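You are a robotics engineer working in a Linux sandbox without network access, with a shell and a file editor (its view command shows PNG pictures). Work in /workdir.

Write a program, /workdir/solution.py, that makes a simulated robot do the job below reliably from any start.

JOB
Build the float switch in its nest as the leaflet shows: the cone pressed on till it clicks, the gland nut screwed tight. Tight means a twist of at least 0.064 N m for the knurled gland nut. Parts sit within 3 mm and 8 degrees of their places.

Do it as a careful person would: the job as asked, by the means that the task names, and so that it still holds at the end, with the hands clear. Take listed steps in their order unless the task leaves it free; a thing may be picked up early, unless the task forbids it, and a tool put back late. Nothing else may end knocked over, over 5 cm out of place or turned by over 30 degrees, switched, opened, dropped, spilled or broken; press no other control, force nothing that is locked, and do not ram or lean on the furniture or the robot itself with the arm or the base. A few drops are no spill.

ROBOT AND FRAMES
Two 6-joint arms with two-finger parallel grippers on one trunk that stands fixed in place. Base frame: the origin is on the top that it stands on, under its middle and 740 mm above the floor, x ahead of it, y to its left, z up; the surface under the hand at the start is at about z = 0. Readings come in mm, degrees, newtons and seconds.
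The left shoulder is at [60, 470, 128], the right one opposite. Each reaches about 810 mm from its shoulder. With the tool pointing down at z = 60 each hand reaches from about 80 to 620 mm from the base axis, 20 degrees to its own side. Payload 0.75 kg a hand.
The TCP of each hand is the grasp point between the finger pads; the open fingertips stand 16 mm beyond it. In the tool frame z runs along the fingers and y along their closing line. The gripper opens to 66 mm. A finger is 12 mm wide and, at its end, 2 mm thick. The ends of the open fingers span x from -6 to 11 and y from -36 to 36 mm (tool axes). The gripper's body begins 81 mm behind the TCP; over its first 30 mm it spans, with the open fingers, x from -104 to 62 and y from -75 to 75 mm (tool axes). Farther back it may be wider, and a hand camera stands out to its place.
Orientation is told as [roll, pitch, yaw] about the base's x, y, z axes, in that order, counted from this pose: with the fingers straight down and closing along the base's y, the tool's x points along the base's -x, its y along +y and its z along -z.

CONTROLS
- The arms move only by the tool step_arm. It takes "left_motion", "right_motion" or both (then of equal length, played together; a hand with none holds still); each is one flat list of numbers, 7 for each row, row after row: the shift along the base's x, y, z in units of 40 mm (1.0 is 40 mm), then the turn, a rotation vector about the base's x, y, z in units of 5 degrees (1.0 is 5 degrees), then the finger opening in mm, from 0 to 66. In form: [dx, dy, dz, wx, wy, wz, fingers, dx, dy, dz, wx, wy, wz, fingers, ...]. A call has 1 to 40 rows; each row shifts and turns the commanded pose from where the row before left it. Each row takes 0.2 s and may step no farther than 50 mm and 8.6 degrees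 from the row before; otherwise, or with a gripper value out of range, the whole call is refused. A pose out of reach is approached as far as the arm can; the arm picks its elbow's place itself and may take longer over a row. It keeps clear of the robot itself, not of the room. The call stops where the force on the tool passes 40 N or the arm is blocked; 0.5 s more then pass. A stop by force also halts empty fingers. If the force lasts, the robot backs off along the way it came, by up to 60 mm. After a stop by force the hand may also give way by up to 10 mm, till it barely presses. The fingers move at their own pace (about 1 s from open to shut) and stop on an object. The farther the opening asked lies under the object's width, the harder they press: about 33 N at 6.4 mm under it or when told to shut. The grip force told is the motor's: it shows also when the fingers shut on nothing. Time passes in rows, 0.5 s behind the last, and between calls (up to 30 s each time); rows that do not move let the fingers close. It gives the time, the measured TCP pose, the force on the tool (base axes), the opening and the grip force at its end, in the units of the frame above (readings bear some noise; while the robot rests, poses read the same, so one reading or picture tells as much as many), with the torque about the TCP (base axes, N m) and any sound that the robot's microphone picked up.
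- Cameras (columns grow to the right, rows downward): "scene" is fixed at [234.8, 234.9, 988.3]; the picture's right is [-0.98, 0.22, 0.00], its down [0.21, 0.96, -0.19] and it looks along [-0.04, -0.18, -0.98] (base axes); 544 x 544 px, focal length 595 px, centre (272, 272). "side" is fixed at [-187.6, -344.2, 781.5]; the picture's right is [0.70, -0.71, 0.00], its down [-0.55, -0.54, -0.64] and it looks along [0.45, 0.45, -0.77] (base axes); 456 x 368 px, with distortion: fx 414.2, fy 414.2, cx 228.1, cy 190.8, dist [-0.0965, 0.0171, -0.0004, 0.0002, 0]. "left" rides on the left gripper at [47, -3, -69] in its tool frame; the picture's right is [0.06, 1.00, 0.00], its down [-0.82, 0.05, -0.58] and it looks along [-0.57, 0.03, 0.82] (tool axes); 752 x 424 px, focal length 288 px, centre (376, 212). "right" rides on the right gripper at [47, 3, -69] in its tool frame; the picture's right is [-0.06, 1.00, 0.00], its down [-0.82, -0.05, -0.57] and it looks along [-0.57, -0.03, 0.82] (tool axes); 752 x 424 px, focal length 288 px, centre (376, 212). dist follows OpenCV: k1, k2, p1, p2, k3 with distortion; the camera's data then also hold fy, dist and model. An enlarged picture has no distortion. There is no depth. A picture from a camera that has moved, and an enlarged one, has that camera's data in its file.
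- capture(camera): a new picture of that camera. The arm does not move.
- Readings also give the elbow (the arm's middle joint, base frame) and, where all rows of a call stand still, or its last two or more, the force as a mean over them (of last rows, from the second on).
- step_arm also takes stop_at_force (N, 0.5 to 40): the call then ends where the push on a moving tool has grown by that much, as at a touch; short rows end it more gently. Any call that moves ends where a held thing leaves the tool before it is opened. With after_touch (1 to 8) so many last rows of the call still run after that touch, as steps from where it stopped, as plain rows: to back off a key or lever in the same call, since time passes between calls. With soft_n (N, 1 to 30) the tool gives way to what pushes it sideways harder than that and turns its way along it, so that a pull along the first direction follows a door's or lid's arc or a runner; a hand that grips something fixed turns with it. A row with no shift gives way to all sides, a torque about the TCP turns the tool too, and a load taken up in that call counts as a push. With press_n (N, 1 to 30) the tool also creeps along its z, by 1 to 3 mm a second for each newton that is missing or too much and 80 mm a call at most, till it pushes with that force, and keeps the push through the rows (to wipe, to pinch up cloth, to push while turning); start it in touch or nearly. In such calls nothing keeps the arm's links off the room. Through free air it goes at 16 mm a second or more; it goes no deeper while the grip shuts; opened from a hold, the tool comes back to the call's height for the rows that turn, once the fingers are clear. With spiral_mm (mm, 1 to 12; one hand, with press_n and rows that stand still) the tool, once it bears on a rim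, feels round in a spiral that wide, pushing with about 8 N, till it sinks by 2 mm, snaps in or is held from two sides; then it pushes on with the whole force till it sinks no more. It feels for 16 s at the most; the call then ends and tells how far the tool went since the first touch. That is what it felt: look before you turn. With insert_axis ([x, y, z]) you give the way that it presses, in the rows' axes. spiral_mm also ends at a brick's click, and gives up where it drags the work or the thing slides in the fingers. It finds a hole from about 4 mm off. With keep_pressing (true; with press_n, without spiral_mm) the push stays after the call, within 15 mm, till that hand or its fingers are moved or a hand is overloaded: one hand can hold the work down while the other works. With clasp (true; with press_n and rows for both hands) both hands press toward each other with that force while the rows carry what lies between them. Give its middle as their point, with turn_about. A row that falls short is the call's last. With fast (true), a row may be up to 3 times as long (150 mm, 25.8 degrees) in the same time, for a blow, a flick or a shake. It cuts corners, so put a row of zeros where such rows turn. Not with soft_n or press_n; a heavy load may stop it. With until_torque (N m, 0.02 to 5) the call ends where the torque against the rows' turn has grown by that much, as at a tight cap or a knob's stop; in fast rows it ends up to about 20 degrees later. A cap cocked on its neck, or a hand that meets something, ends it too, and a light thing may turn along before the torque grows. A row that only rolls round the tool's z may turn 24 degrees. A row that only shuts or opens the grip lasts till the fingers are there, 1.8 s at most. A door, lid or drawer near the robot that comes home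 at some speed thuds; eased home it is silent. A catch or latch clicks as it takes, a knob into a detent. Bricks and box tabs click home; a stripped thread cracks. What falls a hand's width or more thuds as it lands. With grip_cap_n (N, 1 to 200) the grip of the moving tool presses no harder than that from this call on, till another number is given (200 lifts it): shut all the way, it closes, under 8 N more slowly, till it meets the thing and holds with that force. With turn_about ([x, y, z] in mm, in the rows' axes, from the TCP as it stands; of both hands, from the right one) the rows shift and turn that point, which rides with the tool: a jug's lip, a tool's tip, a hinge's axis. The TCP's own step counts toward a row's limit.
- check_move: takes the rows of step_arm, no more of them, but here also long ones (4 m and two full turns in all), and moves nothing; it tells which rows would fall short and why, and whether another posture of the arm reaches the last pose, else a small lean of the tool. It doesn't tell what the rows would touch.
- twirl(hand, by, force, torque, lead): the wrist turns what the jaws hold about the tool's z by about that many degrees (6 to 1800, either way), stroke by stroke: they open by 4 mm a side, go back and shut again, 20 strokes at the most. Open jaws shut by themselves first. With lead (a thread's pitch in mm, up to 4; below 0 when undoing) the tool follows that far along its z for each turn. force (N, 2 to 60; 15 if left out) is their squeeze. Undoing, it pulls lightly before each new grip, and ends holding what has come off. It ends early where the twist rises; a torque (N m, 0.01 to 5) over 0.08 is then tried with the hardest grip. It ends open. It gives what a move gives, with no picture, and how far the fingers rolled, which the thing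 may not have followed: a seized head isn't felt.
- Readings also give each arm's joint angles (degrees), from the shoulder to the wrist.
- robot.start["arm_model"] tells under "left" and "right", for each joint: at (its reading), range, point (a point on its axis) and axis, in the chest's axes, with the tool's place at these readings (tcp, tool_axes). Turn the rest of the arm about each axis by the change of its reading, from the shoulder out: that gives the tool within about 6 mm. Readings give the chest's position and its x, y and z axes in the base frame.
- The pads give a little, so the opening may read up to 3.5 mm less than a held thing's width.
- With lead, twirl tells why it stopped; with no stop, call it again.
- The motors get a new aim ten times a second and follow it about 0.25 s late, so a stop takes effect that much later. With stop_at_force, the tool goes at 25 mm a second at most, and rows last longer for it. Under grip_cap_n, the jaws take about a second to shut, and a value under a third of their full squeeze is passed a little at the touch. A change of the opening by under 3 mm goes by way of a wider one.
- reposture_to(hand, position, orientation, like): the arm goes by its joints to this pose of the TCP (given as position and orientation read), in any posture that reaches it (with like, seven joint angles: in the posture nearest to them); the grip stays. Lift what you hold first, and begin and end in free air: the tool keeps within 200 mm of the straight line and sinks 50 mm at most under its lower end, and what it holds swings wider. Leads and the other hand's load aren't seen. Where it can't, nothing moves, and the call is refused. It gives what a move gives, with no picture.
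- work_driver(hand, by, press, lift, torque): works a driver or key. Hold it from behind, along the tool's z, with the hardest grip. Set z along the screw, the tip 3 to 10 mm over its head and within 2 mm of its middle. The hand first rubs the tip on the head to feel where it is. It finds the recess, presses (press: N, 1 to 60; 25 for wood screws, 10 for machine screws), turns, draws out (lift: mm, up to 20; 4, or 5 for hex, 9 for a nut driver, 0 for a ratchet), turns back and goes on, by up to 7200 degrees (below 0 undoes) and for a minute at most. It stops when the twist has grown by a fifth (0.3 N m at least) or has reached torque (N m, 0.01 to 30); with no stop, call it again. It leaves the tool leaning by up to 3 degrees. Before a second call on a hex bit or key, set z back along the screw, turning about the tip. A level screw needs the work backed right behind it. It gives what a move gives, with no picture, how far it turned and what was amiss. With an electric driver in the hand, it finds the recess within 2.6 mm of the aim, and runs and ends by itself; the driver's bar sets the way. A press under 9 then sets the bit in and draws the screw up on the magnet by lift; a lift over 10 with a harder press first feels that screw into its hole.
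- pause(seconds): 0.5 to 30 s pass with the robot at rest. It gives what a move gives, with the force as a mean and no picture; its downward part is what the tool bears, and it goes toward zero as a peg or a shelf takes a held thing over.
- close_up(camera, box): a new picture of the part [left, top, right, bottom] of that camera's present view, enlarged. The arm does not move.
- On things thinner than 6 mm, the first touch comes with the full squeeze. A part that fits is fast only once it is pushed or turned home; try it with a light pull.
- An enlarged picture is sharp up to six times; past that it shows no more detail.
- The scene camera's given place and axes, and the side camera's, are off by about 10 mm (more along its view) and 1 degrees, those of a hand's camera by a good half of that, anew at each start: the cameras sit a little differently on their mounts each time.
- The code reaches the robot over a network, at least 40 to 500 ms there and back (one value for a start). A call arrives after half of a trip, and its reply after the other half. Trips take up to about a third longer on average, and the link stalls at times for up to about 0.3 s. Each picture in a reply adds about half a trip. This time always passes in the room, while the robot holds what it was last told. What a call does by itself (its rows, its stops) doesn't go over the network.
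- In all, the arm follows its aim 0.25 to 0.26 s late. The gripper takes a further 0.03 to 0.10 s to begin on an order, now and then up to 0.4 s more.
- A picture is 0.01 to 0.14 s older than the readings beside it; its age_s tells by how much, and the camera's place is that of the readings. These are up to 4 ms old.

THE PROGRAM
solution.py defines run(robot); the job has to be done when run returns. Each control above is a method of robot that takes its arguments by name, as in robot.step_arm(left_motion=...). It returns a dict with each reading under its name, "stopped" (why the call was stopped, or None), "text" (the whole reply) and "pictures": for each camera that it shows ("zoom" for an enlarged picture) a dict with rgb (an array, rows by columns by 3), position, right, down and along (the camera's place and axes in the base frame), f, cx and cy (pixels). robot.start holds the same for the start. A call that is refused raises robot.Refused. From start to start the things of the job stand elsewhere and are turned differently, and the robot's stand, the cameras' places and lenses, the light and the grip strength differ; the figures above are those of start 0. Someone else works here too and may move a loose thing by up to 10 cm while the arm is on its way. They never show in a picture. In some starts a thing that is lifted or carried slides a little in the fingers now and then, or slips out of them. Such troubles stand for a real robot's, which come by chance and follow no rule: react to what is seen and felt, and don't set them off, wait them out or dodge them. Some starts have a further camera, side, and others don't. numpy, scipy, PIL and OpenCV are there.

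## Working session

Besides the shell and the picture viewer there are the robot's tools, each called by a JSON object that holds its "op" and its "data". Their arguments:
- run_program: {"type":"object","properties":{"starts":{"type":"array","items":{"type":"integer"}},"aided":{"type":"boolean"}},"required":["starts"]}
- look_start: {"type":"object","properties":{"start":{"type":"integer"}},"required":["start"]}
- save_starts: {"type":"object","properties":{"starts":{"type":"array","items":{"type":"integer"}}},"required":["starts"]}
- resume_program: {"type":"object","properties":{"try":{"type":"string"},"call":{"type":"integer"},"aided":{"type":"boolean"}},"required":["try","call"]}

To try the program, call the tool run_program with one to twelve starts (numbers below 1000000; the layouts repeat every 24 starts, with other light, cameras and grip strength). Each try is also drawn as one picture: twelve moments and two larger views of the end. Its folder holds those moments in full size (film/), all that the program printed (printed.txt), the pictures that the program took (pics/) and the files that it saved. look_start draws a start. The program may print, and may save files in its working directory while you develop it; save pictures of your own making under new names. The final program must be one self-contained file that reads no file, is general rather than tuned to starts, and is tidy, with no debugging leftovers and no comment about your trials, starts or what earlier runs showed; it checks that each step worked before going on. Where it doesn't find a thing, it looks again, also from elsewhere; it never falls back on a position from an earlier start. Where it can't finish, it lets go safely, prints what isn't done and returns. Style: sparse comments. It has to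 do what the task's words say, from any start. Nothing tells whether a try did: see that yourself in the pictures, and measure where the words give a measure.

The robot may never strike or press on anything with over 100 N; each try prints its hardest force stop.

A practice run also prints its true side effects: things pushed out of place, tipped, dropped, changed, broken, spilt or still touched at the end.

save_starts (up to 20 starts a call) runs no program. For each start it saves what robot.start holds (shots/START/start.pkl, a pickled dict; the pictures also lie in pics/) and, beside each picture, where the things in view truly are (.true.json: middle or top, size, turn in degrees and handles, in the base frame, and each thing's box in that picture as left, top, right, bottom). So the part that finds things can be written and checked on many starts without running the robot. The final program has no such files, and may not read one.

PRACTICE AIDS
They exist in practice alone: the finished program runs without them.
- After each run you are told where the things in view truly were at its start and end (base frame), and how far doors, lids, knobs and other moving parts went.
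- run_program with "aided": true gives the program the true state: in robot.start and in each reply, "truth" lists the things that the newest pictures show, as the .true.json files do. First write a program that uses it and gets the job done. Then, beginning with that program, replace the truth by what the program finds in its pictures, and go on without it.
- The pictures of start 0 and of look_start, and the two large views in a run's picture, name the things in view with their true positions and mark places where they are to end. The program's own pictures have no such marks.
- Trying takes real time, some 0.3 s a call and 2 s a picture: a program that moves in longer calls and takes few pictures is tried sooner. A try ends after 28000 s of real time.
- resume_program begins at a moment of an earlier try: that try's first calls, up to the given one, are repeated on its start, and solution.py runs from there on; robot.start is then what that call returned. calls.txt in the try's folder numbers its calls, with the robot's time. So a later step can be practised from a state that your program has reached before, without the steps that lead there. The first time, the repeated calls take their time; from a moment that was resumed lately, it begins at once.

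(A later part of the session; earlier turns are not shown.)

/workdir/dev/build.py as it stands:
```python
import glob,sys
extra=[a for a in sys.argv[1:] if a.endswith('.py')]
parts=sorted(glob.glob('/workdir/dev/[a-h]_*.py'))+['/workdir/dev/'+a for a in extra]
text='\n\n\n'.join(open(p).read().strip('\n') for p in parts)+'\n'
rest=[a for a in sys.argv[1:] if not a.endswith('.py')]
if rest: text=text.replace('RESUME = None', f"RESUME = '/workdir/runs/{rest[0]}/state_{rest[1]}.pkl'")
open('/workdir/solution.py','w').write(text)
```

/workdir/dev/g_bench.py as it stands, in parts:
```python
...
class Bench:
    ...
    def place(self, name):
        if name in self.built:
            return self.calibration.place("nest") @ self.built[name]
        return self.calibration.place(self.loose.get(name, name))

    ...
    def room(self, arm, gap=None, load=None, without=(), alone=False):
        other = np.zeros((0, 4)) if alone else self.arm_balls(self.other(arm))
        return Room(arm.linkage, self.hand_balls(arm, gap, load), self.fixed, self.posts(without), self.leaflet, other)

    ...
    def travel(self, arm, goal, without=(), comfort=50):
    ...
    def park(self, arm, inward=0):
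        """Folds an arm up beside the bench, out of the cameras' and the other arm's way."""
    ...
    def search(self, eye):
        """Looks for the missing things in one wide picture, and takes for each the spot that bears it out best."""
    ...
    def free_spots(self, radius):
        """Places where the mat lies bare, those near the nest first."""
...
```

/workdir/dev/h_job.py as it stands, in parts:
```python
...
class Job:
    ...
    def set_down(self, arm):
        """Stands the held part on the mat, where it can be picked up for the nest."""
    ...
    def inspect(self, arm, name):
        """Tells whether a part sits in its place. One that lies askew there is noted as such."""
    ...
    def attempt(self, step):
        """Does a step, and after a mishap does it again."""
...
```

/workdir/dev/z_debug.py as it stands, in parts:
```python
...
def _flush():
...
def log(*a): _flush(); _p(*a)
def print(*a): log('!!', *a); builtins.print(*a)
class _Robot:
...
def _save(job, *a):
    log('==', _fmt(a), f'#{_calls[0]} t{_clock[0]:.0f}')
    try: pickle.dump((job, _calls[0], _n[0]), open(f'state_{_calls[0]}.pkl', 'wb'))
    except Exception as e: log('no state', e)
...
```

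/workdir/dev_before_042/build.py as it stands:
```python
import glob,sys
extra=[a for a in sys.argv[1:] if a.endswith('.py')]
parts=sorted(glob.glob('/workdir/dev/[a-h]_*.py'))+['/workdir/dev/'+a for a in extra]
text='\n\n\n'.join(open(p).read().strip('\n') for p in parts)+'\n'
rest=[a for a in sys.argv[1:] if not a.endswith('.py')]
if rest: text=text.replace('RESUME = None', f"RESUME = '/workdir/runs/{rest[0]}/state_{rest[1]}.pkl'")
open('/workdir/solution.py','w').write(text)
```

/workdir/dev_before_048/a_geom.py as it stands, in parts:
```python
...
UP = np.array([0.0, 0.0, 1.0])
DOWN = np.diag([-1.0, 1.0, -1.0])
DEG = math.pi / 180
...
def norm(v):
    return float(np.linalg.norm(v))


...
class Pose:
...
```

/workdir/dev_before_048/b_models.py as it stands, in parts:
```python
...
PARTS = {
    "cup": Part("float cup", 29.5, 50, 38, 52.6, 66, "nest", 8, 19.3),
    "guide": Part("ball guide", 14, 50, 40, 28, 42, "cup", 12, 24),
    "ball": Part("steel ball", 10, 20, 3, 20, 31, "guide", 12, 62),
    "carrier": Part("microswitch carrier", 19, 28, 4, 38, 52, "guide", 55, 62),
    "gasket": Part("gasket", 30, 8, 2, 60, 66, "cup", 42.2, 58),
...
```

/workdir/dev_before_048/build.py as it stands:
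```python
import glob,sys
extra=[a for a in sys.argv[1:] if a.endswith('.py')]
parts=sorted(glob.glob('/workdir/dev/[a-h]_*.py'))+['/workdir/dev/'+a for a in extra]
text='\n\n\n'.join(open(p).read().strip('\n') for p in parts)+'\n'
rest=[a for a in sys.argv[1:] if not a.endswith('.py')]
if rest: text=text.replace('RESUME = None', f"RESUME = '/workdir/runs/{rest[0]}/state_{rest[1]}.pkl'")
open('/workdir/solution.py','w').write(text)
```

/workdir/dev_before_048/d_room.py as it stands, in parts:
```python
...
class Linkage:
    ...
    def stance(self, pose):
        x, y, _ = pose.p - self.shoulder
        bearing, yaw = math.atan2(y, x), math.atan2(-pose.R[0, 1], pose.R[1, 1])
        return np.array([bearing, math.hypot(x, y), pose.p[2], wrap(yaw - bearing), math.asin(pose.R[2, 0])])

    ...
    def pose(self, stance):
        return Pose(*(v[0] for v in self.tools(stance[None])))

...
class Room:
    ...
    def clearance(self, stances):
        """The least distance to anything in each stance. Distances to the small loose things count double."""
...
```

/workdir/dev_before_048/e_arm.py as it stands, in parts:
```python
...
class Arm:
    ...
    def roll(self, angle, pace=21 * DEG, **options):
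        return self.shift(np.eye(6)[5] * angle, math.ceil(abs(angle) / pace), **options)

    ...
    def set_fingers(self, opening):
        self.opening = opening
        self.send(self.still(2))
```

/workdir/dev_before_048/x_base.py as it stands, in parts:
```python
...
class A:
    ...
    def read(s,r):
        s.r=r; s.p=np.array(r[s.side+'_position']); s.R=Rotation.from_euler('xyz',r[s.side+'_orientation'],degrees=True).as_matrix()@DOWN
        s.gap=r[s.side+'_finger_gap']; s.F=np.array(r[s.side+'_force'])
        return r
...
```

{"op": "run_program", "data": {"starts": [401,411,412,413,414,415,416,417,418,419,420,421]}}

```text
start 401: the program ran to its end; ended at 679 s after 440 calls; force stops 0; side effects: none; picture: runs/049_start401/film.png
truly, at the start (base frame, mm): float cup middle [69.0, -173.0, 25.0], turned -7.0 degrees; ball guide middle [-72.0, -262.0, 25.0], turned 162.0 degrees; steel ball middle [170.0, -220.0, 10.0], turned 122.0 degrees; microswitch carrier middle [53.0, -293.0, 13.0], turned 158.0 degrees; float gasket middle [198.0, 250.0, 4.0], turned 50.0 degrees; float cone middle [15.0, 198.0, 30.0], turned 57.0 degrees; knurled gland nut middle [172.0, 143.0, 11.0], turned -127.0 degrees; ball rest middle [150.0, -320.0, 6.0], turned 90.0 degrees
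truly, at the end (base frame, mm): float cup middle [100.0, -80.0, 33.0], turned -84.0 degrees; ball guide middle [99.0, -80.0, 36.0], turned 108.0 degrees; steel ball middle [99.0, -80.0, 21.0], turned 35.0 degrees; microswitch carrier middle [99.0, -80.0, 66.0], turned 89.0 degrees; float gasket middle [100.0, -80.0, 46.0], turned -50.0 degrees; float cone middle [100.0, -80.0, 80.0], turned 78.0 degrees; knurled gland nut middle [100.0, -80.0, 111.0], turned -164.0 degrees; ball rest middle [150.0, -320.0, 6.0], turned 90.0 degrees

start 411: the program ran to its end; ended at 544 s after 344 calls; force stops 0; side effects: none; picture: runs/049_start411/film.png
truly, at the start (base frame, mm): float cup middle [302.0, -41.0, 25.0], turned -41.0 degrees; ball guide middle [52.0, 68.0, 25.0], turned -141.0 degrees; steel ball middle [192.0, -138.0, 10.0], turned 13.0 degrees; microswitch carrier middle [77.0, -122.0, 13.0], turned 26.0 degrees; float gasket middle [218.0, 134.0, 4.0], turned 45.0 degrees; float cone middle [411.0, 210.0, 30.0], turned -15.0 degrees; knurled gland nut middle [134.0, -75.0, 11.0], turned 2.0 degrees; ball rest middle [21.0, -191.0, 6.0], turned 45.0 degrees
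truly, at the end (base frame, mm): float cup middle [156.0, 14.0, 33.0], turned -36.0 degrees; ball guide middle [156.0, 15.0, 36.0], turned -148.0 degrees; steel ball middle [157.0, 14.0, 21.0], turned 8.0 degrees; microswitch carrier middle [156.0, 15.0, 66.0], turned -138.0 degrees; float gasket middle [156.0, 15.0, 46.0], turned 17.0 degrees; float cone middle [156.0, 14.0, 80.0], turned -74.0 degrees; knurled gland nut middle [156.0, 14.0, 111.0], turned -16.0 degrees; leaflet middle [-87.0, 202.0, 133.0], turned 48.0 degrees

start 412: the program ran to its end; ended at 659 s after 407 calls; force stops 0; side effects: none; picture: runs/049_start412/film.png
truly, at the start (base frame, mm): float cup middle [147.0, -329.0, 25.0], turned -4.0 degrees; ball guide middle [-40.0, 188.0, 25.0], turned 178.0 degrees; steel ball middle [89.0, 22.0, 18.0], turned 57.0 degrees; microswitch carrier middle [60.0, -242.0, 13.0], turned 101.0 degrees; float gasket middle [256.0, 31.0, 4.0], turned -117.0 degrees; float cone middle [226.0, -90.0, 30.0], turned 5.0 degrees; knurled gland nut middle [137.0, 278.0, 11.0], turned -170.0 degrees; ball rest middle [150.0, -220.0, 6.0], turned 90.0 degrees
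truly, at the end (base frame, mm): float cup middle [100.0, 20.0, 33.0], turned 15.0 degrees; ball guide middle [100.0, 21.0, 36.0], turned 156.0 degrees; steel ball middle [101.0, 21.0, 21.0], turned -57.0 degrees; microswitch carrier middle [100.0, 21.0, 66.0], turned 90.0 degrees; float gasket middle [100.0, 21.0, 46.0], turned 169.0 degrees; float cone middle [100.0, 20.0, 80.0], turned 9.0 degrees; knurled gland nut middle [100.0, 20.0, 111.0], turned 153.0 degrees; ball rest middle [150.0, -220.0, 6.0], turned 90.0 degrees

start 413: the program ran to its end; ended at 794 s after 441 calls; force stops 0; side effects: none; picture: runs/049_start413/film.png
truly, at the start (base frame, mm): float cup middle [201.0, -73.0, 25.0], turned -37.0 degrees; ball guide middle [-119.0, -83.0, 25.0], turned 15.0 degrees; steel ball middle [47.0, -72.0, 10.0], turned 108.0 degrees; microswitch carrier middle [-28.0, -125.0, 13.0], turned -73.0 degrees; float gasket middle [359.0, 223.0, 4.0], turned 76.0 degrees; float cone middle [333.0, 82.0, 30.0], turned 162.0 degrees; knurled gland nut middle [227.0, 241.0, 11.0], turned 103.0 degrees; ball rest middle [21.0, -191.0, 6.0], turned 45.0 degrees
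truly, at the end (base frame, mm): float cup middle [156.0, 14.0, 33.0], turned -26.0 degrees; ball guide middle [156.0, 14.0, 36.0], turned -14.0 degrees; steel ball middle [157.0, 13.0, 21.0], turned 88.0 degrees; microswitch carrier middle [157.0, 14.0, 66.0], turned 49.0 degrees; float gasket middle [156.0, 14.0, 46.0], turned 129.0 degrees; float cone middle [156.0, 14.0, 80.0], turned 150.0 degrees; knurled gland nut middle [156.0, 14.0, 111.0], turned 113.0 degrees
Mishap: the cup isn't where it was. Trying again.

start 414: the program ran to its end; ended at 677 s after 369 calls; force stops 0; side effects: none; picture: runs/049_start414/film.png
truly, at the start (base frame, mm): float cup middle [258.0, -129.0, 25.0], turned 62.0 degrees; ball guide middle [196.0, -186.0, 25.0], turned 8.0 degrees; steel ball middle [195.0, -28.0, 10.0], turned 12.0 degrees; microswitch carrier middle [6.0, -149.0, 13.0], turned 30.0 degrees; float gasket middle [84.0, 62.0, 4.0], turned 150.0 degrees; float cone middle [387.0, -60.0, 30.0], turned -106.0 degrees; knurled gland nut middle [151.0, 211.0, 11.0], turned 57.0 degrees; ball rest middle [-49.0, -262.0, 6.0], turned 45.0 degrees
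truly, at the end (base frame, mm): float cup middle [84.0, -56.0, 33.0], turned 3.0 degrees; ball guide middle [84.0, -56.0, 36.0], turned -79.0 degrees; steel ball middle [84.0, -56.0, 21.0], turned -87.0 degrees; microswitch carrier middle [84.0, -56.0, 66.0], turned -131.0 degrees; float gasket middle [85.0, -57.0, 46.0], turned 56.0 degrees; float cone middle [84.0, -56.0, 80.0], turned -124.0 degrees; knurled gland nut middle [84.0, -56.0, 111.0], turned 38.0 degrees

start 415: the program ran to its end; ended at 666 s after 380 calls; force stops 0; side effects: none; picture: runs/049_start415/film.png
truly, at the start (base frame, mm): float cup middle [308.0, -248.0, 25.0], turned -166.0 degrees; ball guide middle [137.0, 45.0, 25.0], turned -167.0 degrees; steel ball middle [215.0, -286.0, 10.0], turned -104.0 degrees; microswitch carrier middle [-16.0, -316.0, 13.0], turned 111.0 degrees; float gasket middle [251.0, -1.0, 4.0], turned -81.0 degrees; float cone middle [75.0, -166.0, 30.0], turned -118.0 degrees; knurled gland nut middle [71.0, 42.0, 11.0], turned 81.0 degrees; ball rest middle [150.0, -320.0, 6.0], turned 90.0 degrees
truly, at the end (base frame, mm): float cup middle [100.0, -80.0, 33.0], turned 87.0 degrees; ball guide middle [100.0, -80.0, 36.0], turned -25.0 degrees; steel ball middle [100.0, -81.0, 21.0], turned 48.0 degrees; microswitch carrier middle [100.0, -80.0, 66.0], turned 96.0 degrees; float gasket middle [100.0, -80.0, 46.0], turned -21.0 degrees; float cone middle [100.0, -80.0, 80.0], turned 53.0 degrees; knurled gland nut middle [100.0, -80.0, 111.0], turned -109.0 degrees; ball rest middle [150.0, -320.0, 6.0], turned 90.0 degrees
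Mishap: the nut isn't where it was. Trying again.

start 416: the program ran to its end; ended at 685 s after 368 calls; force stops 0; side effects: none; picture: runs/049_start416/film.png
truly, at the start (base frame, mm): float cup middle [156.0, -287.0, 25.0], turned -9.0 degrees; ball guide middle [243.0, -235.0, 25.0], turned -70.0 degrees; steel ball middle [281.0, -134.0, 10.0], turned 22.0 degrees; microswitch carrier middle [198.0, -101.0, 13.0], turned -120.0 degrees; float gasket middle [58.0, -117.0, 4.0], turned 49.0 degrees; float cone middle [-112.0, 163.0, 30.0], turned 129.0 degrees; knurled gland nut middle [76.0, 149.0, 11.0], turned -173.0 degrees; ball rest middle [332.0, -191.0, 6.0], turned 135.0 degrees
truly, at the end (base frame, mm): float cup middle [127.0, -57.0, 33.0], turned -3.0 degrees; ball guide middle [126.0, -56.0, 36.0], turned -56.0 degrees; steel ball middle [126.0, -56.0, 21.0], turned -24.0 degrees; microswitch carrier middle [126.0, -56.0, 66.0], turned -47.0 degrees; float gasket middle [127.0, -56.0, 46.0], turned 20.0 degrees; float cone middle [127.0, -57.0, 80.0], turned 144.0 degrees; knurled gland nut middle [127.0, -57.0, 111.0], turned -180.0 degrees; ball rest middle [332.0, -191.0, 6.0], turned 135.0 degrees

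start 417: the simulator could not run this start; take another

start 418: the program ran to its end; ended at 616 s after 389 calls; force stops 0; side effects: none; picture: runs/049_start418/film.png
truly, at the start (base frame, mm): float cup middle [12.0, -160.0, 25.0], turned -143.0 degrees; ball guide middle [193.0, -401.0, 25.0], turned -54.0 degrees; steel ball middle [84.0, -207.0, 10.0], turned 125.0 degrees; microswitch carrier middle [34.0, -289.0, 13.0], turned -126.0 degrees; float gasket middle [57.0, 117.0, 4.0], turned 155.0 degrees; float cone middle [153.0, 113.0, 30.0], turned -13.0 degrees; knurled gland nut middle [112.0, 11.0, 11.0], turned -38.0 degrees; ball rest middle [150.0, -320.0, 6.0], turned 90.0 degrees
truly, at the end (base frame, mm): float cup middle [100.0, -81.0, 33.0], turned 166.0 degrees; ball guide middle [100.0, -81.0, 36.0], turned -16.0 degrees; steel ball middle [100.0, -80.0, 21.0], turned 42.0 degrees; microswitch carrier middle [100.0, -81.0, 66.0], turned 91.0 degrees; float gasket middle [100.0, -80.0, 46.0], turned 140.0 degrees; float cone middle [100.0, -81.0, 80.0], turned -19.0 degrees; knurled gland nut middle [100.0, -81.0, 111.0], turned -54.0 degrees; ball rest middle [150.0, -320.0, 6.0], turned 90.0 degrees

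start 419: the program ran to its end; ended at 556 s after 327 calls; force stops 0; side effects: none; picture: runs/049_start419/film.png
truly, at the start (base frame, mm): float cup middle [348.0, 21.0, 25.0], turned 24.0 degrees; ball guide middle [169.0, -9.0, 25.0], turned -45.0 degrees; steel ball middle [88.0, -29.0, 10.0], turned -59.0 degrees; microswitch carrier middle [2.0, -116.0, 13.0], turned 162.0 degrees; float gasket middle [496.0, 106.0, 4.0], turned 88.0 degrees; float cone middle [355.0, 176.0, 30.0], turned 42.0 degrees; knurled gland nut middle [509.0, 265.0, 11.0], turned 173.0 degrees; leaflet middle [191.0, 276.0, 133.0], turned 39.0 degrees; ball rest middle [92.0, -120.0, 6.0], turned 45.0 degrees
truly, at the end (base frame, mm): float cup middle [227.0, 85.0, 33.0], turned 65.0 degrees; ball guide middle [226.0, 85.0, 36.0], turned -45.0 degrees; steel ball middle [226.0, 85.0, 21.0], turned -50.0 degrees; microswitch carrier middle [226.0, 85.0, 66.0], turned -131.0 degrees; float gasket middle [226.0, 85.0, 46.0], turned 10.0 degrees; float cone middle [227.0, 85.0, 80.0], turned 11.0 degrees; knurled gland nut middle [227.0, 85.0, 111.0], turned 122.0 degrees; leaflet middle [191.0, 276.0, 133.0], turned 39.0 degrees

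start 420: the program ran to its end; ended at 658 s after 434 calls; force stops 0; side effects: none; picture: runs/049_start420/film.png
truly, at the start (base frame, mm): float cup middle [53.0, -165.0, 25.0], turned -144.0 degrees; ball guide middle [63.0, 57.0, 25.0], turned -113.0 degrees; steel ball middle [160.0, -239.0, 10.0], turned 26.0 degrees; microswitch carrier middle [-21.0, -325.0, 13.0], turned -40.0 degrees; float gasket middle [173.0, 99.0, 4.0], turned 70.0 degrees; float cone middle [-10.0, 151.0, 30.0], turned 155.0 degrees; knurled gland nut middle [208.0, -110.0, 11.0], turned -25.0 degrees; ball rest middle [150.0, -320.0, 6.0], turned 90.0 degrees
truly, at the end (base frame, mm): float cup middle [100.0, -81.0, 33.0], turned -16.0 degrees; ball guide middle [100.0, -80.0, 36.0], turned 40.0 degrees; steel ball middle [100.0, -81.0, 21.0], turned 125.0 degrees; microswitch carrier middle [100.0, -81.0, 66.0], turned 94.0 degrees; float gasket middle [100.0, -80.0, 46.0], turned -99.0 degrees; float cone middle [100.0, -81.0, 80.0], turned -13.0 degrees; knurled gland nut middle [100.0, -81.0, 111.0], turned 163.0 degrees; ball rest middle [150.0, -320.0, 6.0], turned 90.0 degrees
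Mishap: the cup isn't where it was. Trying again.

start 421: the program ran to its end; ended at 634 s after 370 calls; force stops 0; side effects: none; picture: runs/049_start421/film.png
truly, at the start (base frame, mm): float cup middle [228.0, 56.0, 25.0], turned -34.0 degrees; ball guide middle [94.0, 92.0, 25.0], turned 62.0 degrees; steel ball middle [70.0, -183.0, 10.0], turned 79.0 degrees; microswitch carrier middle [85.0, -120.0, 13.0], turned 50.0 degrees; float gasket middle [326.0, 75.0, 4.0], turned -122.0 degrees; float cone middle [266.0, 302.0, 30.0], turned -87.0 degrees; knurled gland nut middle [123.0, 143.0, 11.0], turned 178.0 degrees; ball rest middle [150.0, -220.0, 6.0], turned 90.0 degrees
truly, at the end (base frame, mm): float cup middle [100.0, 20.0, 33.0], turned -92.0 degrees; ball guide middle [100.0, 20.0, 36.0], turned 118.0 degrees; steel ball middle [99.0, 20.0, 21.0], turned -117.0 degrees; microswitch carrier middle [100.0, 20.0, 66.0], turned 87.0 degrees; float gasket middle [99.0, 19.0, 46.0], turned -162.0 degrees; float cone middle [100.0, 20.0, 80.0], turned -143.0 degrees; knurled gland nut middle [100.0, 20.0, 111.0], turned 152.0 degrees; ball rest middle [150.0, -220.0, 6.0], turned 90.0 degrees
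```

```bash
cd /workdir; grep "^turn_nut\|== ()" runs/047_start406/log.txt | cut -c1-120 | tail -32; grep "\] carrier sup" runs/047_start406/log.txt | tail -2;  grep "\] nest sup" runs/047_start406/log.txt | tail -1; grep "\] rest sup" runs/047_start406/log.txt | tail -1
```

```text
== () #249 t472
turn_nut(left, 37.26, 0.37, 0.07, 0.28) -> False turned 239 #257(+2) t490
turn_nut(left, 33.08, 0.37, 0.07, 0.28) -> False turned 479 #267(+2) t509
turn_nut(left, 28.89, 0.37, 0.07, 0.28) -> False turned 719 #275(+2) t526
turn_nut(left, 24.71, 0.37, 0.07, 0.28) -> False turned 959 #284(+2) t543
turn_nut(left, 20.52, 0.37, 0.07, 0.28) -> False turned 1199 #293(+2) t561
turn_nut(left, 16.34, 0.37, 0.07, 0.28) -> False turned 1438 #303(+2) t580
turn_nut(left, 12.15, 0.37, 0.07, 0.28) -> False turned 1678 #312(+2) t598
turn_nut(left, 7.97, 0.37, 0.07, 0.28) -> False turned 1918 #318(+2) t612
turn_nut(left, 3.78, 0.37, 0.07, 0.28) -> False turned 2135 #326(+2) t628
turn_nut(left, 0.11, 0.06, 0.11) -> False turned 2141 #334(+2) t644
turn_nut(left, 0.11, 0.06, 0.11) -> False turned 2146 #336(+2) t646
turn_nut(left, 0.11, 0.06, 0.11) -> False turned 2152 #338(+2) t650
turn_nut(left, 0.11, 0.06, 0.11) -> False turned 2158 #340(+2) t653
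turn_nut(left, 0.11, 0.06, 0.11) -> False turned 2163 #342(+2) t656
turn_nut(left, 0.11, 0.06, 0.11) -> False turned 2169 #344(+2) t659
turn_nut(left, 0.11, 0.06, 0.11) -> False turned 2175 #346(+2) t662
turn_nut(left, 0.11, 0.06, 0.11) -> False turned 2180 #348(+2) t665
turn_nut(left, 0.11, 0.06, 0.11) -> True turned 2185 #355(+2) t678
turn_nut(left, 0.11, 0.06, 0.11) -> False turned 2191 #357(+2) t682
turn_nut(left, 0.11, 0.06, 0.11) -> True turned 2194 #359(+2) t684
turn_nut(left, 2.91, 0.37, 0.22, 0) -> True turned 2360 #372(+2) t704
   [47] carrier sup 0.61 n 192 loc 0.00 at [ 0.33 -0.19 19.86] tilt [-0.03  0.36] yaw 81
   [49] carrier sup 0.82 n 191 loc 0.00 at [ 85.84 -56.35  54.64] tilt [-0.03  0.26] yaw 61
   [62] nest sup 0.78 n 174 loc 0.00 at [ 86.45 -54.97  -1.33] tilt [ 0.02 -0.05] yaw 45
   [8] rest sup 0.70 n 162 loc 0.65 at [ -51.17 -260.88   -7.69] tilt [ 0.65 -0.21] yaw 135
```

```bash
cd /workdir; cat > dev/rel.py <<'E'
import re,glob,sys
fin=dict(a.split(':') for a in sys.argv[2:])
for s,y in fin.items():
    t=open(glob.glob(f'/workdir/runs/{sys.argv[1]}_start{s}/log.txt')[0]).read()
    i=t.rfind('inspect(',0,t.find('== (gasket)'))
    c=[(float(a),float(b)) for a,b in re.findall(r'\] carrier sup ([\d.]+) n \d+ loc 0.00 at \[.*?\] tilt \[.*?\] yaw (-?\d+)',t[:i])][-1][1]
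    T=[(m[0],m[1]=='True',int(m[2])) for m in re.findall(r'turn_nut\(\w+, [\d.]+, ([\d.]+),.*?-> (\w+) turned (\d+)',t)]
    end=T[-1][2]; fine=[x for x in T if x[0]=='0.06']
    rel=end-(c-float(y)); rel=2165+(rel-2165+90)%180-90
    tw=[float(v) for v in re.findall(r'^roll.*Mz ([-\d.]+)',t,re.M)]
    print(s,'rel',round(rel),'stalls',[x[2] for x in T if x[1]],'fine end',fine[-1][2],'end',end,'maxMz',max(tw),'sq',re.findall(r'sq ([\d.]+)',t[t.find('== ()'):])[0])
E
python3 dev/rel.py 047 400:95 402:112 403:46 404:-130 405:90 406:-85 407:91 408:131 409:-93; python3 dev/rel.py 049 401:89 411:-138 412:90 413:49 414:-131 415:96 416:-47 418:91 419:-131 420:94 421:87
```

```text
400 rel 2170 stalls [2192] fine end 2197 end 2358 maxMz 0.17 sq 27.3
402 rel 2186 stalls [2185, 2190] fine end 2190 end 2360 maxMz 0.13 sq 23.0
403 rel 2165 stalls [2169, 2171] fine end 2171 end 2177 maxMz 0.14 sq 27.4
404 rel 2168 stalls [2166] fine end 2177 end 2177 maxMz 0.17 sq 32.9
405 rel 2164 stalls [2173, 2175] fine end 2175 end 2179 maxMz 0.11 sq 30.9
406 rel 2214 stalls [2185, 2194, 2360] fine end 2194 end 2360 maxMz 0.12 sq 22.8
407 rel 2165 stalls [2164, 2166] fine end 2166 end 2177 maxMz 0.16 sq 33.3
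408 rel 2159 stalls [2172, 2174] fine end 2174 end 2178 maxMz 0.15 sq 33.0
409 rel 2160 stalls [2167, 2168] fine end 2168 end 2176 maxMz 0.18 sq 33.0
401 rel 2163 stalls [2175] fine end 2175 end 2180 maxMz 0.15 sq 25.2
411 rel 2161 stalls [2176, 2178] fine end 2178 end 2178 maxMz 0.13 sq 31.1
412 rel 2164 stalls [2161, 2168] fine end 2168 end 2178 maxMz 0.16 sq 33.2
413 rel 2168 stalls [2175, 2178] fine end 2178 end 2178 maxMz 0.12 sq 30.3
414 rel 2169 stalls [2176, 2178] fine end 2178 end 2178 maxMz 0.12 sq 26.4
415 rel 2170 stalls [2236] fine end 2236 end 2358 maxMz 0.14 sq 20.4
416 rel 2160 stalls [2174, 2176] fine end 2176 end 2176 maxMz 0.13 sq 32.7
418 rel 2164 stalls [] fine end 2176 end 2176 maxMz 0.2 sq 33.2
419 rel 2169 stalls [2173] fine end 2173 end 2179 maxMz 0.2 sq 32.0
420 rel 2168 stalls [2190] fine end 2190 end 2359 maxMz 0.19 sq 32.8
421 rel 2162 stalls [2177] fine end 2177 end 2177 maxMz 0.14 sq 33.2
```

```bash
cd /workdir; cat dev/nt.sh; grep "^== " runs/047_start406/log.txt | tail -4; grep "^== " runs/049_start415/log.txt | tail -4; N=$(grep "^== (left\|^== (right" runs/047_start406/log.txt | tail -1 | sed 's/.*#\([0-9]*\).*/\1/'); echo $N; python3 dev/build.py z_debug.py 047_start406 $N
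```

```text
#!/bin/bash
# nt.sh RUN : the nut phase with the truth
sed -n '/^== ()/,$p' /workdir/runs/$1/log.txt | grep -v "^settle\|^   \[\|^landmark\|>>" | awk '/^       T/{t=$0; next} {print $0 " |" t; t=""}' | sed 's/  */ /g; s/lag \[[^]]*\]//; s/carrier z[^ ]* y[^ ]* t[^ ]*//; s/cone z[^ ]* y[^ ]* t[^ ]*//; s/\.0 / /g' | grep -v "^set_fingers(3\|^bear(0)\|^roll(-\|^travel" | cut -c1-150
== (left) #186 t376
== (nut) #212 t416
== (left) #221 t432
== () #249 t472
== (nut) #195 t337
== (nut) #199 t350
== (right) #217 t382
== () #235 t407
221
```

{"op": "resume_program", "data": {"try": "047_start406", "call": 221, "aided": true}}

```text
start 406: the program ran to its end; ended at 716 s after 142 calls; force stops 0; side effects: none; picture: runs/050_start406/film.png
truly, at the start (base frame, mm): float cup middle [6.0, -110.0, 25.0], turned -127.0 degrees; ball guide middle [-67.0, -146.0, 25.0], turned -96.0 degrees; steel ball middle [14.0, -201.0, 10.0], turned 5.0 degrees; microswitch carrier middle [-174.0, -160.0, 13.0], turned 14.0 degrees; float gasket middle [318.0, -38.0, 4.0], turned 56.0 degrees; float cone middle [419.0, 65.0, 30.0], turned 79.0 degrees; knurled gland nut middle [172.0, 222.0, 11.0], turned -7.0 degrees
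truly, at the end (base frame, mm): float cup middle [84.0, -56.0, 33.0], turned -151.0 degrees; ball guide middle [85.0, -56.0, 36.0], turned 42.0 degrees; steel ball middle [84.0, -56.0, 21.0], turned -132.0 degrees; microswitch carrier middle [84.0, -56.0, 66.0], turned 54.0 degrees; float gasket middle [84.0, -56.0, 46.0], turned 69.0 degrees; float cone middle [84.0, -56.0, 80.0], turned -10.0 degrees; knurled gland nut middle [84.0, -56.0, 111.0], turned -29.0 degrees
```

```bash
cd /workdir; python3 - <<'E'
import re
L=open('/workdir/runs/050_start406/log.txt').read().split('\n')
prev=None;acc=0;cur=None;cone0=None
for l in L:
    if l.startswith('       T'):
        d={m[0]:(float(m[1]),float(m[2]),float(m[3])) for m in re.findall(r'(\w+) z([\d.]+) y([-\d.]+) t([\d.]+)',l)}
        if 'nut' in d and 'cone' in d: cur=d
    elif cur and l.startswith(('insert','turn_nut','set_fingers(0','set_fingers(40','roll(0')):
        rel=(cur['cone'][1]-cur['nut'][1])%360
        x=re.search(r'(turned \d+|Mz [-\d.]+)',l)
        print(l[:11],'T' if 'True' in l else '',x[0] if x else '', f"rel {rel:.0f} z {cur['nut'][0]} cone {cur['cone'][1]:.0f} t{cur['cone'][2]}")
E
```

```text
insert(left T  rel 19 z 120.0 cone -5 t0.0
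set_fingers   rel 19 z 120.0 cone -5 t0.0
turn_nut(le  turned 240 rel 259 z 119.0 cone -5 t1.0
set_fingers   rel 259 z 119.0 cone -5 t0.0
set_fingers   rel 259 z 119.0 cone -5 t1.0
turn_nut(le  turned 480 rel 137 z 118.0 cone -6 t1.0
set_fingers   rel 138 z 118.0 cone -5 t0.0
set_fingers   rel 138 z 118.0 cone -5 t1.0
turn_nut(le  turned 719 rel 16 z 117.0 cone -6 t1.0
set_fingers   rel 17 z 117.0 cone -6 t0.0
set_fingers   rel 17 z 117.0 cone -6 t0.0
turn_nut(le  turned 959 rel 255 z 116.0 cone -7 t1.0
set_fingers   rel 255 z 116.0 cone -7 t0.0
set_fingers   rel 255 z 116.0 cone -7 t0.0
turn_nut(le  turned 1198 rel 134 z 115.0 cone -7 t1.0
set_fingers   rel 134 z 115.0 cone -7 t0.0
set_fingers   rel 134 z 115.0 cone -7 t0.0
turn_nut(le  turned 1438 rel 14 z 114.0 cone -7 t1.0
set_fingers   rel 14 z 114.0 cone -7 t0.0
set_fingers   rel 14 z 114.0 cone -7 t1.0
turn_nut(le  turned 1678 rel 252 z 113.0 cone -8 t1.0
set_fingers   rel 254 z 113.0 cone -7 t0.0
set_fingers   rel 254 z 113.0 cone -7 t0.0
turn_nut(le  turned 1917 rel 132 z 112.0 cone -8 t1.0
set_fingers   rel 132 z 112.0 cone -8 t0.0
set_fingers   rel 132 z 112.0 cone -8 t1.0
turn_nut(le  turned 2134 rel 350 z 111.0 cone -8 t1.0
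set_fingers   rel 350 z 111.0 cone -8 t0.0
set_fingers   rel 350 z 112.0 cone -8 t3.0
roll(0.11,  T Mz 0.05 rel 355 z 111.0 cone -8 t1.0
turn_nut(le  turned 2140 rel 355 z 111.0 cone -8 t1.0
roll(0.11,  T Mz 0.06 rel 0 z 111.0 cone -8 t1.0
turn_nut(le  turned 2146 rel 0 z 111.0 cone -8 t1.0
roll(0.11,  T Mz 0.07 rel 4 z 111.0 cone -8 t1.0
turn_nut(le  turned 2151 rel 4 z 111.0 cone -8 t1.0
roll(0.11,  T Mz 0.09 rel 7 z 111.0 cone -8 t1.0
turn_nut(le  turned 2157 rel 7 z 111.0 cone -8 t1.0
roll(0.11,  T Mz 0.14 rel 12 z 111.0 cone -8 t1.0
turn_nut(le  turned 2162 rel 12 z 111.0 cone -8 t1.0
set_fingers   rel 11 z 111.0 cone -8 t0.0
set_fingers   rel 11 z 112.0 cone -8 t4.0
roll(0.11,  T Mz 0.1 rel 11 z 111.0 cone -9 t2.0
turn_nut(le  turned 2168 rel 11 z 111.0 cone -9 t2.0
roll(0.11,  T Mz 0.08 rel 14 z 111.0 cone -9 t1.0
turn_nut(le  turned 2173 rel 14 z 111.0 cone -9 t1.0
roll(0.11,  T Mz 0.07 rel 18 z 111.0 cone -10 t1.0
turn_nut(le  turned 2179 rel 18 z 111.0 cone -10 t1.0
roll(0.11,   Mz -0.01 rel 19 z 111.0 cone -10 t1.0
turn_nut(le T turned 2182 rel 19 z 111.0 cone -10 t1.0
set_fingers   rel 19 z 111.0 cone -10 t0.0
```

```bash
cd /workdir
cat > dev/n12.py <<'E'
# practice only: drop parts on purpose, then (if GO_ON) do the job
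GO_ON = False
def run(robot):
    r = _Robot(robot)
    try:
        job = Job(r); b = job.bench
        for _ in range(2): job.attempt(job.steps.pop(0)[1])
        rng = np.random.default_rng(int(abs(b.place('cup').p[0]) * 10))
        for name in ('cone', 'cup', 'carrier', 'nut'):
            job.attempt(partial(job.pick, name, False)); arm = job.arm
            best = None
            for spot in b.free_spots(70):
                st = arm.linkage.stance(Pose(spot + UP * 150, DOWN))
                if norm(spot - b.place('nest').p) < 150 or not 250 < st[1] < 430: continue
                for roll in (0, 1, -1):
                    st[3], st[4] = roll, rng.choice([-1, 1]) * rng.uniform(25, 45) * DEG
                    if b.room(arm).clearance(st)[0] > 50: best = st.copy(); break
                if best is not None: break
            if best is None: job.set_down(arm); continue
            best[2] = rng.uniform(80, 140) + PARTS[name].tips
            b.travel(arm, arm.linkage.pose(best))
            arm.held = None
            arm.set_fingers(66); r.pause(seconds=2)
            b.fixed.append((*arm.pose.p[:2], 45, 60))
        del b.fixed[9:]
        for arm in b.arms.values(): b.park(arm)
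        t = r.capture(camera='scene').get('truth')
        if t: builtins.print([(x['name'].split()[-1], round(x['centre'][2], 1), round(x.get('tilt', 0))) for x in t if x['name'].split()[-1] in ('cone', 'cup', 'carrier', 'nut')])
        _save(job)
        if GO_ON: job.run()
    except Exception: log(traceback.format_exc()); builtins.print(traceback.format_exc()[-600:])
    finally: _flush()
E
python3 dev/build.py z_debug.py n12.py
```

```text
(no output)
```

{"op": "run_program", "data": {"starts": [403,405,407,409,411,421], "aided": true}}

```text
start 403: the program ran to its end; ended at 190 s after 111 calls; force stops 0; side effects: none; picture: runs/051_start403/film.png
truly, at the start (base frame, mm): float cup middle [153.0, 262.0, 25.0], turned 130.0 degrees; ball guide middle [377.0, 226.0, 25.0], turned 151.0 degrees; steel ball middle [259.0, 285.0, 10.0], turned 78.0 degrees; microswitch carrier middle [195.0, 408.0, 13.0], turned -179.0 degrees; float gasket middle [74.0, 185.0, 4.0], turned 58.0 degrees; float cone middle [-24.0, 121.0, 30.0], turned -90.0 degrees; knurled gland nut middle [53.0, 84.0, 11.0], turned -19.0 degrees; ball rest middle [332.0, 403.0, 6.0], turned -135.0 degrees
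truly, at the end (base frame, mm): float cup middle [70.0, 277.0, 25.0], turned 111.0 degrees; ball guide middle [377.0, 226.0, 25.0], turned 151.0 degrees; steel ball middle [259.0, 285.0, 10.0], turned 78.0 degrees; microswitch carrier middle [122.0, 101.0, 13.0], turned -99.0 degrees; float gasket middle [74.0, 185.0, 4.0], turned 58.0 degrees; float cone middle [-172.0, 109.0, 23.0], turned 179.0 degrees; knurled gland nut middle [321.0, 205.0, 11.0], turned 111.0 degrees; ball rest middle [332.0, 403.0, 6.0], turned -135.0 degrees
[('cup', 25.0, 0), ('carrier', 13.0, 0), ('cone', 23.0, 124), ('nut', 11.0, 0)]

start 405: the program ran to its end; ended at 211 s after 100 calls; force stops 0; side effects: none; picture: runs/051_start405/film.png
truly, at the start (base frame, mm): float cup middle [91.0, -166.0, 25.0], turned 92.0 degrees; ball guide middle [-34.0, -211.0, 25.0], turned 118.0 degrees; steel ball middle [22.0, -219.0, 10.0], turned -19.0 degrees; microswitch carrier middle [233.0, -183.0, 13.0], turned 164.0 degrees; float gasket middle [215.0, 35.0, 4.0], turned -77.0 degrees; float cone middle [20.0, 190.0, 30.0], turned -136.0 degrees; knurled gland nut middle [155.0, 125.0, 11.0], turned 105.0 degrees; ball rest middle [150.0, -270.0, 6.0], turned 90.0 degrees
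truly, at the end (base frame, mm): float cup middle [342.0, -152.0, 25.0], turned 124.0 degrees; ball guide middle [-34.0, -211.0, 25.0], turned 118.0 degrees; steel ball middle [22.0, -219.0, 10.0], turned -19.0 degrees; microswitch carrier middle [251.0, -88.0, 13.0], turned 75.0 degrees; float gasket middle [215.0, 35.0, 4.0], turned -77.0 degrees; float cone middle [-81.0, 238.0, 23.0], turned 52.0 degrees; knurled gland nut middle [203.0, 129.0, 11.0], turned -126.0 degrees; ball rest middle [150.0, -270.0, 6.0], turned 90.0 degrees
[('cup', 25.0, 0), ('carrier', 13.0, 180), ('cone', 23.0, 124), ('nut', 11.0, 0)]

start 407: the program ran to its end; ended at 195 s after 102 calls; force stops 0; side effects: fs cone is still touched; picture: runs/051_start407/film.png
truly, at the start (base frame, mm): float cup middle [110.0, -56.0, 25.0], turned 130.0 degrees; ball guide middle [161.0, 285.0, 25.0], turned -83.0 degrees; steel ball middle [192.0, -115.0, 10.0], turned -170.0 degrees; microswitch carrier middle [281.0, 21.0, 13.0], turned 50.0 degrees; float gasket middle [118.0, 161.0, 4.0], turned 167.0 degrees; float cone middle [264.0, 357.0, 30.0], turned 177.0 degrees; knurled gland nut middle [218.0, 149.0, 11.0], turned 64.0 degrees; ball rest middle [200.0, -170.0, 6.0], turned 90.0 degrees
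truly, at the end (base frame, mm): float cup middle [325.0, -96.0, 25.0], turned -157.0 degrees; ball guide middle [161.0, 285.0, 25.0], turned -83.0 degrees; steel ball middle [192.0, -115.0, 10.0], turned -170.0 degrees; microswitch carrier middle [-36.0, -203.0, 13.0], turned -46.0 degrees; float gasket middle [118.0, 161.0, 4.0], turned 167.0 degrees; float cone middle [-46.0, 54.0, 22.0], turned -151.0 degrees; knurled gland nut middle [286.0, 122.0, 11.0], turned -168.0 degrees; ball rest middle [200.0, -170.0, 6.0], turned 90.0 degrees
Mishap: the cup isn't where it was. Trying again.
[('cup', 25.0, 0), ('carrier', 13.0, 133), ('cone', 22.0, 124), ('nut', 11.0, 0)]

start 409: the program ran to its end; ended at 190 s after 106 calls; force stops 0; side effects: none; picture: runs/051_start409/film.png
truly, at the start (base frame, mm): float cup middle [312.0, -120.0, 25.0], turned -115.0 degrees; ball guide middle [218.0, -295.0, 25.0], turned -90.0 degrees; steel ball middle [87.0, -127.0, 10.0], turned -94.0 degrees; microswitch carrier middle [39.0, -233.0, 13.0], turned 100.0 degrees; float gasket middle [124.0, 298.0, 4.0], turned 115.0 degrees; float cone middle [166.0, 113.0, 30.0], turned -84.0 degrees; knurled gland nut middle [100.0, 93.0, 11.0], turned -48.0 degrees; ball rest middle [150.0, -270.0, 6.0], turned 90.0 degrees
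truly, at the end (base frame, mm): float cup middle [265.0, -123.0, 25.0], turned -37.0 degrees; ball guide middle [218.0, -295.0, 25.0], turned -90.0 degrees; steel ball middle [87.0, -127.0, 10.0], turned -94.0 degrees; microswitch carrier middle [-15.0, -88.0, 13.0], turned -163.0 degrees; float gasket middle [124.0, 298.0, 4.0], turned 115.0 degrees; float cone middle [147.0, 239.0, 23.0], turned -113.0 degrees; knurled gland nut middle [328.0, -192.0, 11.0], turned -4.0 degrees; ball rest middle [150.0, -270.0, 6.0], turned 90.0 degrees
Mishap: the cone isn't where it was. Trying again.
[('cup', 25.0, 0), ('carrier', 13.0, 133), ('cone', 23.0, 124), ('nut', 11.0, 180)]

start 411: the program ran to its end; ended at 182 s after 95 calls; force stops 0; side effects: none; picture: runs/051_start411/film.png
truly, at the start (base frame, mm): float cup middle [302.0, -41.0, 25.0], turned -41.0 degrees; ball guide middle [52.0, 68.0, 25.0], turned -141.0 degrees; steel ball middle [192.0, -138.0, 10.0], turned 13.0 degrees; microswitch carrier middle [77.0, -122.0, 13.0], turned 26.0 degrees; float gasket middle [218.0, 134.0, 4.0], turned 45.0 degrees; float cone middle [411.0, 210.0, 30.0], turned -15.0 degrees; knurled gland nut middle [134.0, -75.0, 11.0], turned 2.0 degrees; ball rest middle [21.0, -191.0, 6.0], turned 45.0 degrees
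truly, at the end (base frame, mm): float cup middle [308.0, -181.0, 25.0], turned 103.0 degrees; ball guide middle [52.0, 68.0, 25.0], turned -141.0 degrees; steel ball middle [192.0, -138.0, 10.0], turned 13.0 degrees; microswitch carrier middle [135.0, -210.0, 13.0], turned -72.0 degrees; float gasket middle [218.0, 134.0, 4.0], turned 45.0 degrees; float cone middle [302.0, 249.0, 23.0], turned -125.0 degrees; knurled gland nut middle [-88.0, -123.0, 11.0], turned 90.0 degrees; leaflet middle [-87.0, 202.0, 133.0], turned 48.0 degrees
[('cup', 25.0, 0), ('carrier', 13.0, 0), ('cone', 23.0, 124), ('nut', 11.0, 0)]

start 421: the program ran to its end; ended at 212 s after 102 calls; force stops 0; side effects: none; picture: runs/051_start421/film.png
truly, at the start (base frame, mm): float cup middle [228.0, 56.0, 25.0], turned -34.0 degrees; ball guide middle [94.0, 92.0, 25.0], turned 62.0 degrees; steel ball middle [70.0, -183.0, 10.0], turned 79.0 degrees; microswitch carrier middle [85.0, -120.0, 13.0], turned 50.0 degrees; float gasket middle [326.0, 75.0, 4.0], turned -122.0 degrees; float cone middle [266.0, 302.0, 30.0], turned -87.0 degrees; knurled gland nut middle [123.0, 143.0, 11.0], turned 178.0 degrees; ball rest middle [150.0, -220.0, 6.0], turned 90.0 degrees
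truly, at the end (base frame, mm): float cup middle [239.0, 150.0, 25.0], turned -112.0 degrees; ball guide middle [74.0, 116.0, 25.0], turned 60.0 degrees; steel ball middle [70.0, -183.0, 10.0], turned 79.0 degrees; microswitch carrier middle [239.0, -97.0, 13.0], turned -114.0 degrees; float gasket middle [326.0, 75.0, 4.0], turned -122.0 degrees; float cone middle [23.0, 121.0, 30.0], turned -131.0 degrees; knurled gland nut middle [289.0, 285.0, 11.0], turned 108.0 degrees; ball rest middle [150.0, -220.0, 6.0], turned 90.0 degrees
[('cup', 25.0, 0), ('carrier', 13.0, 0), ('cone', 30.0, 0), ('nut', 11.0, 0)]
```

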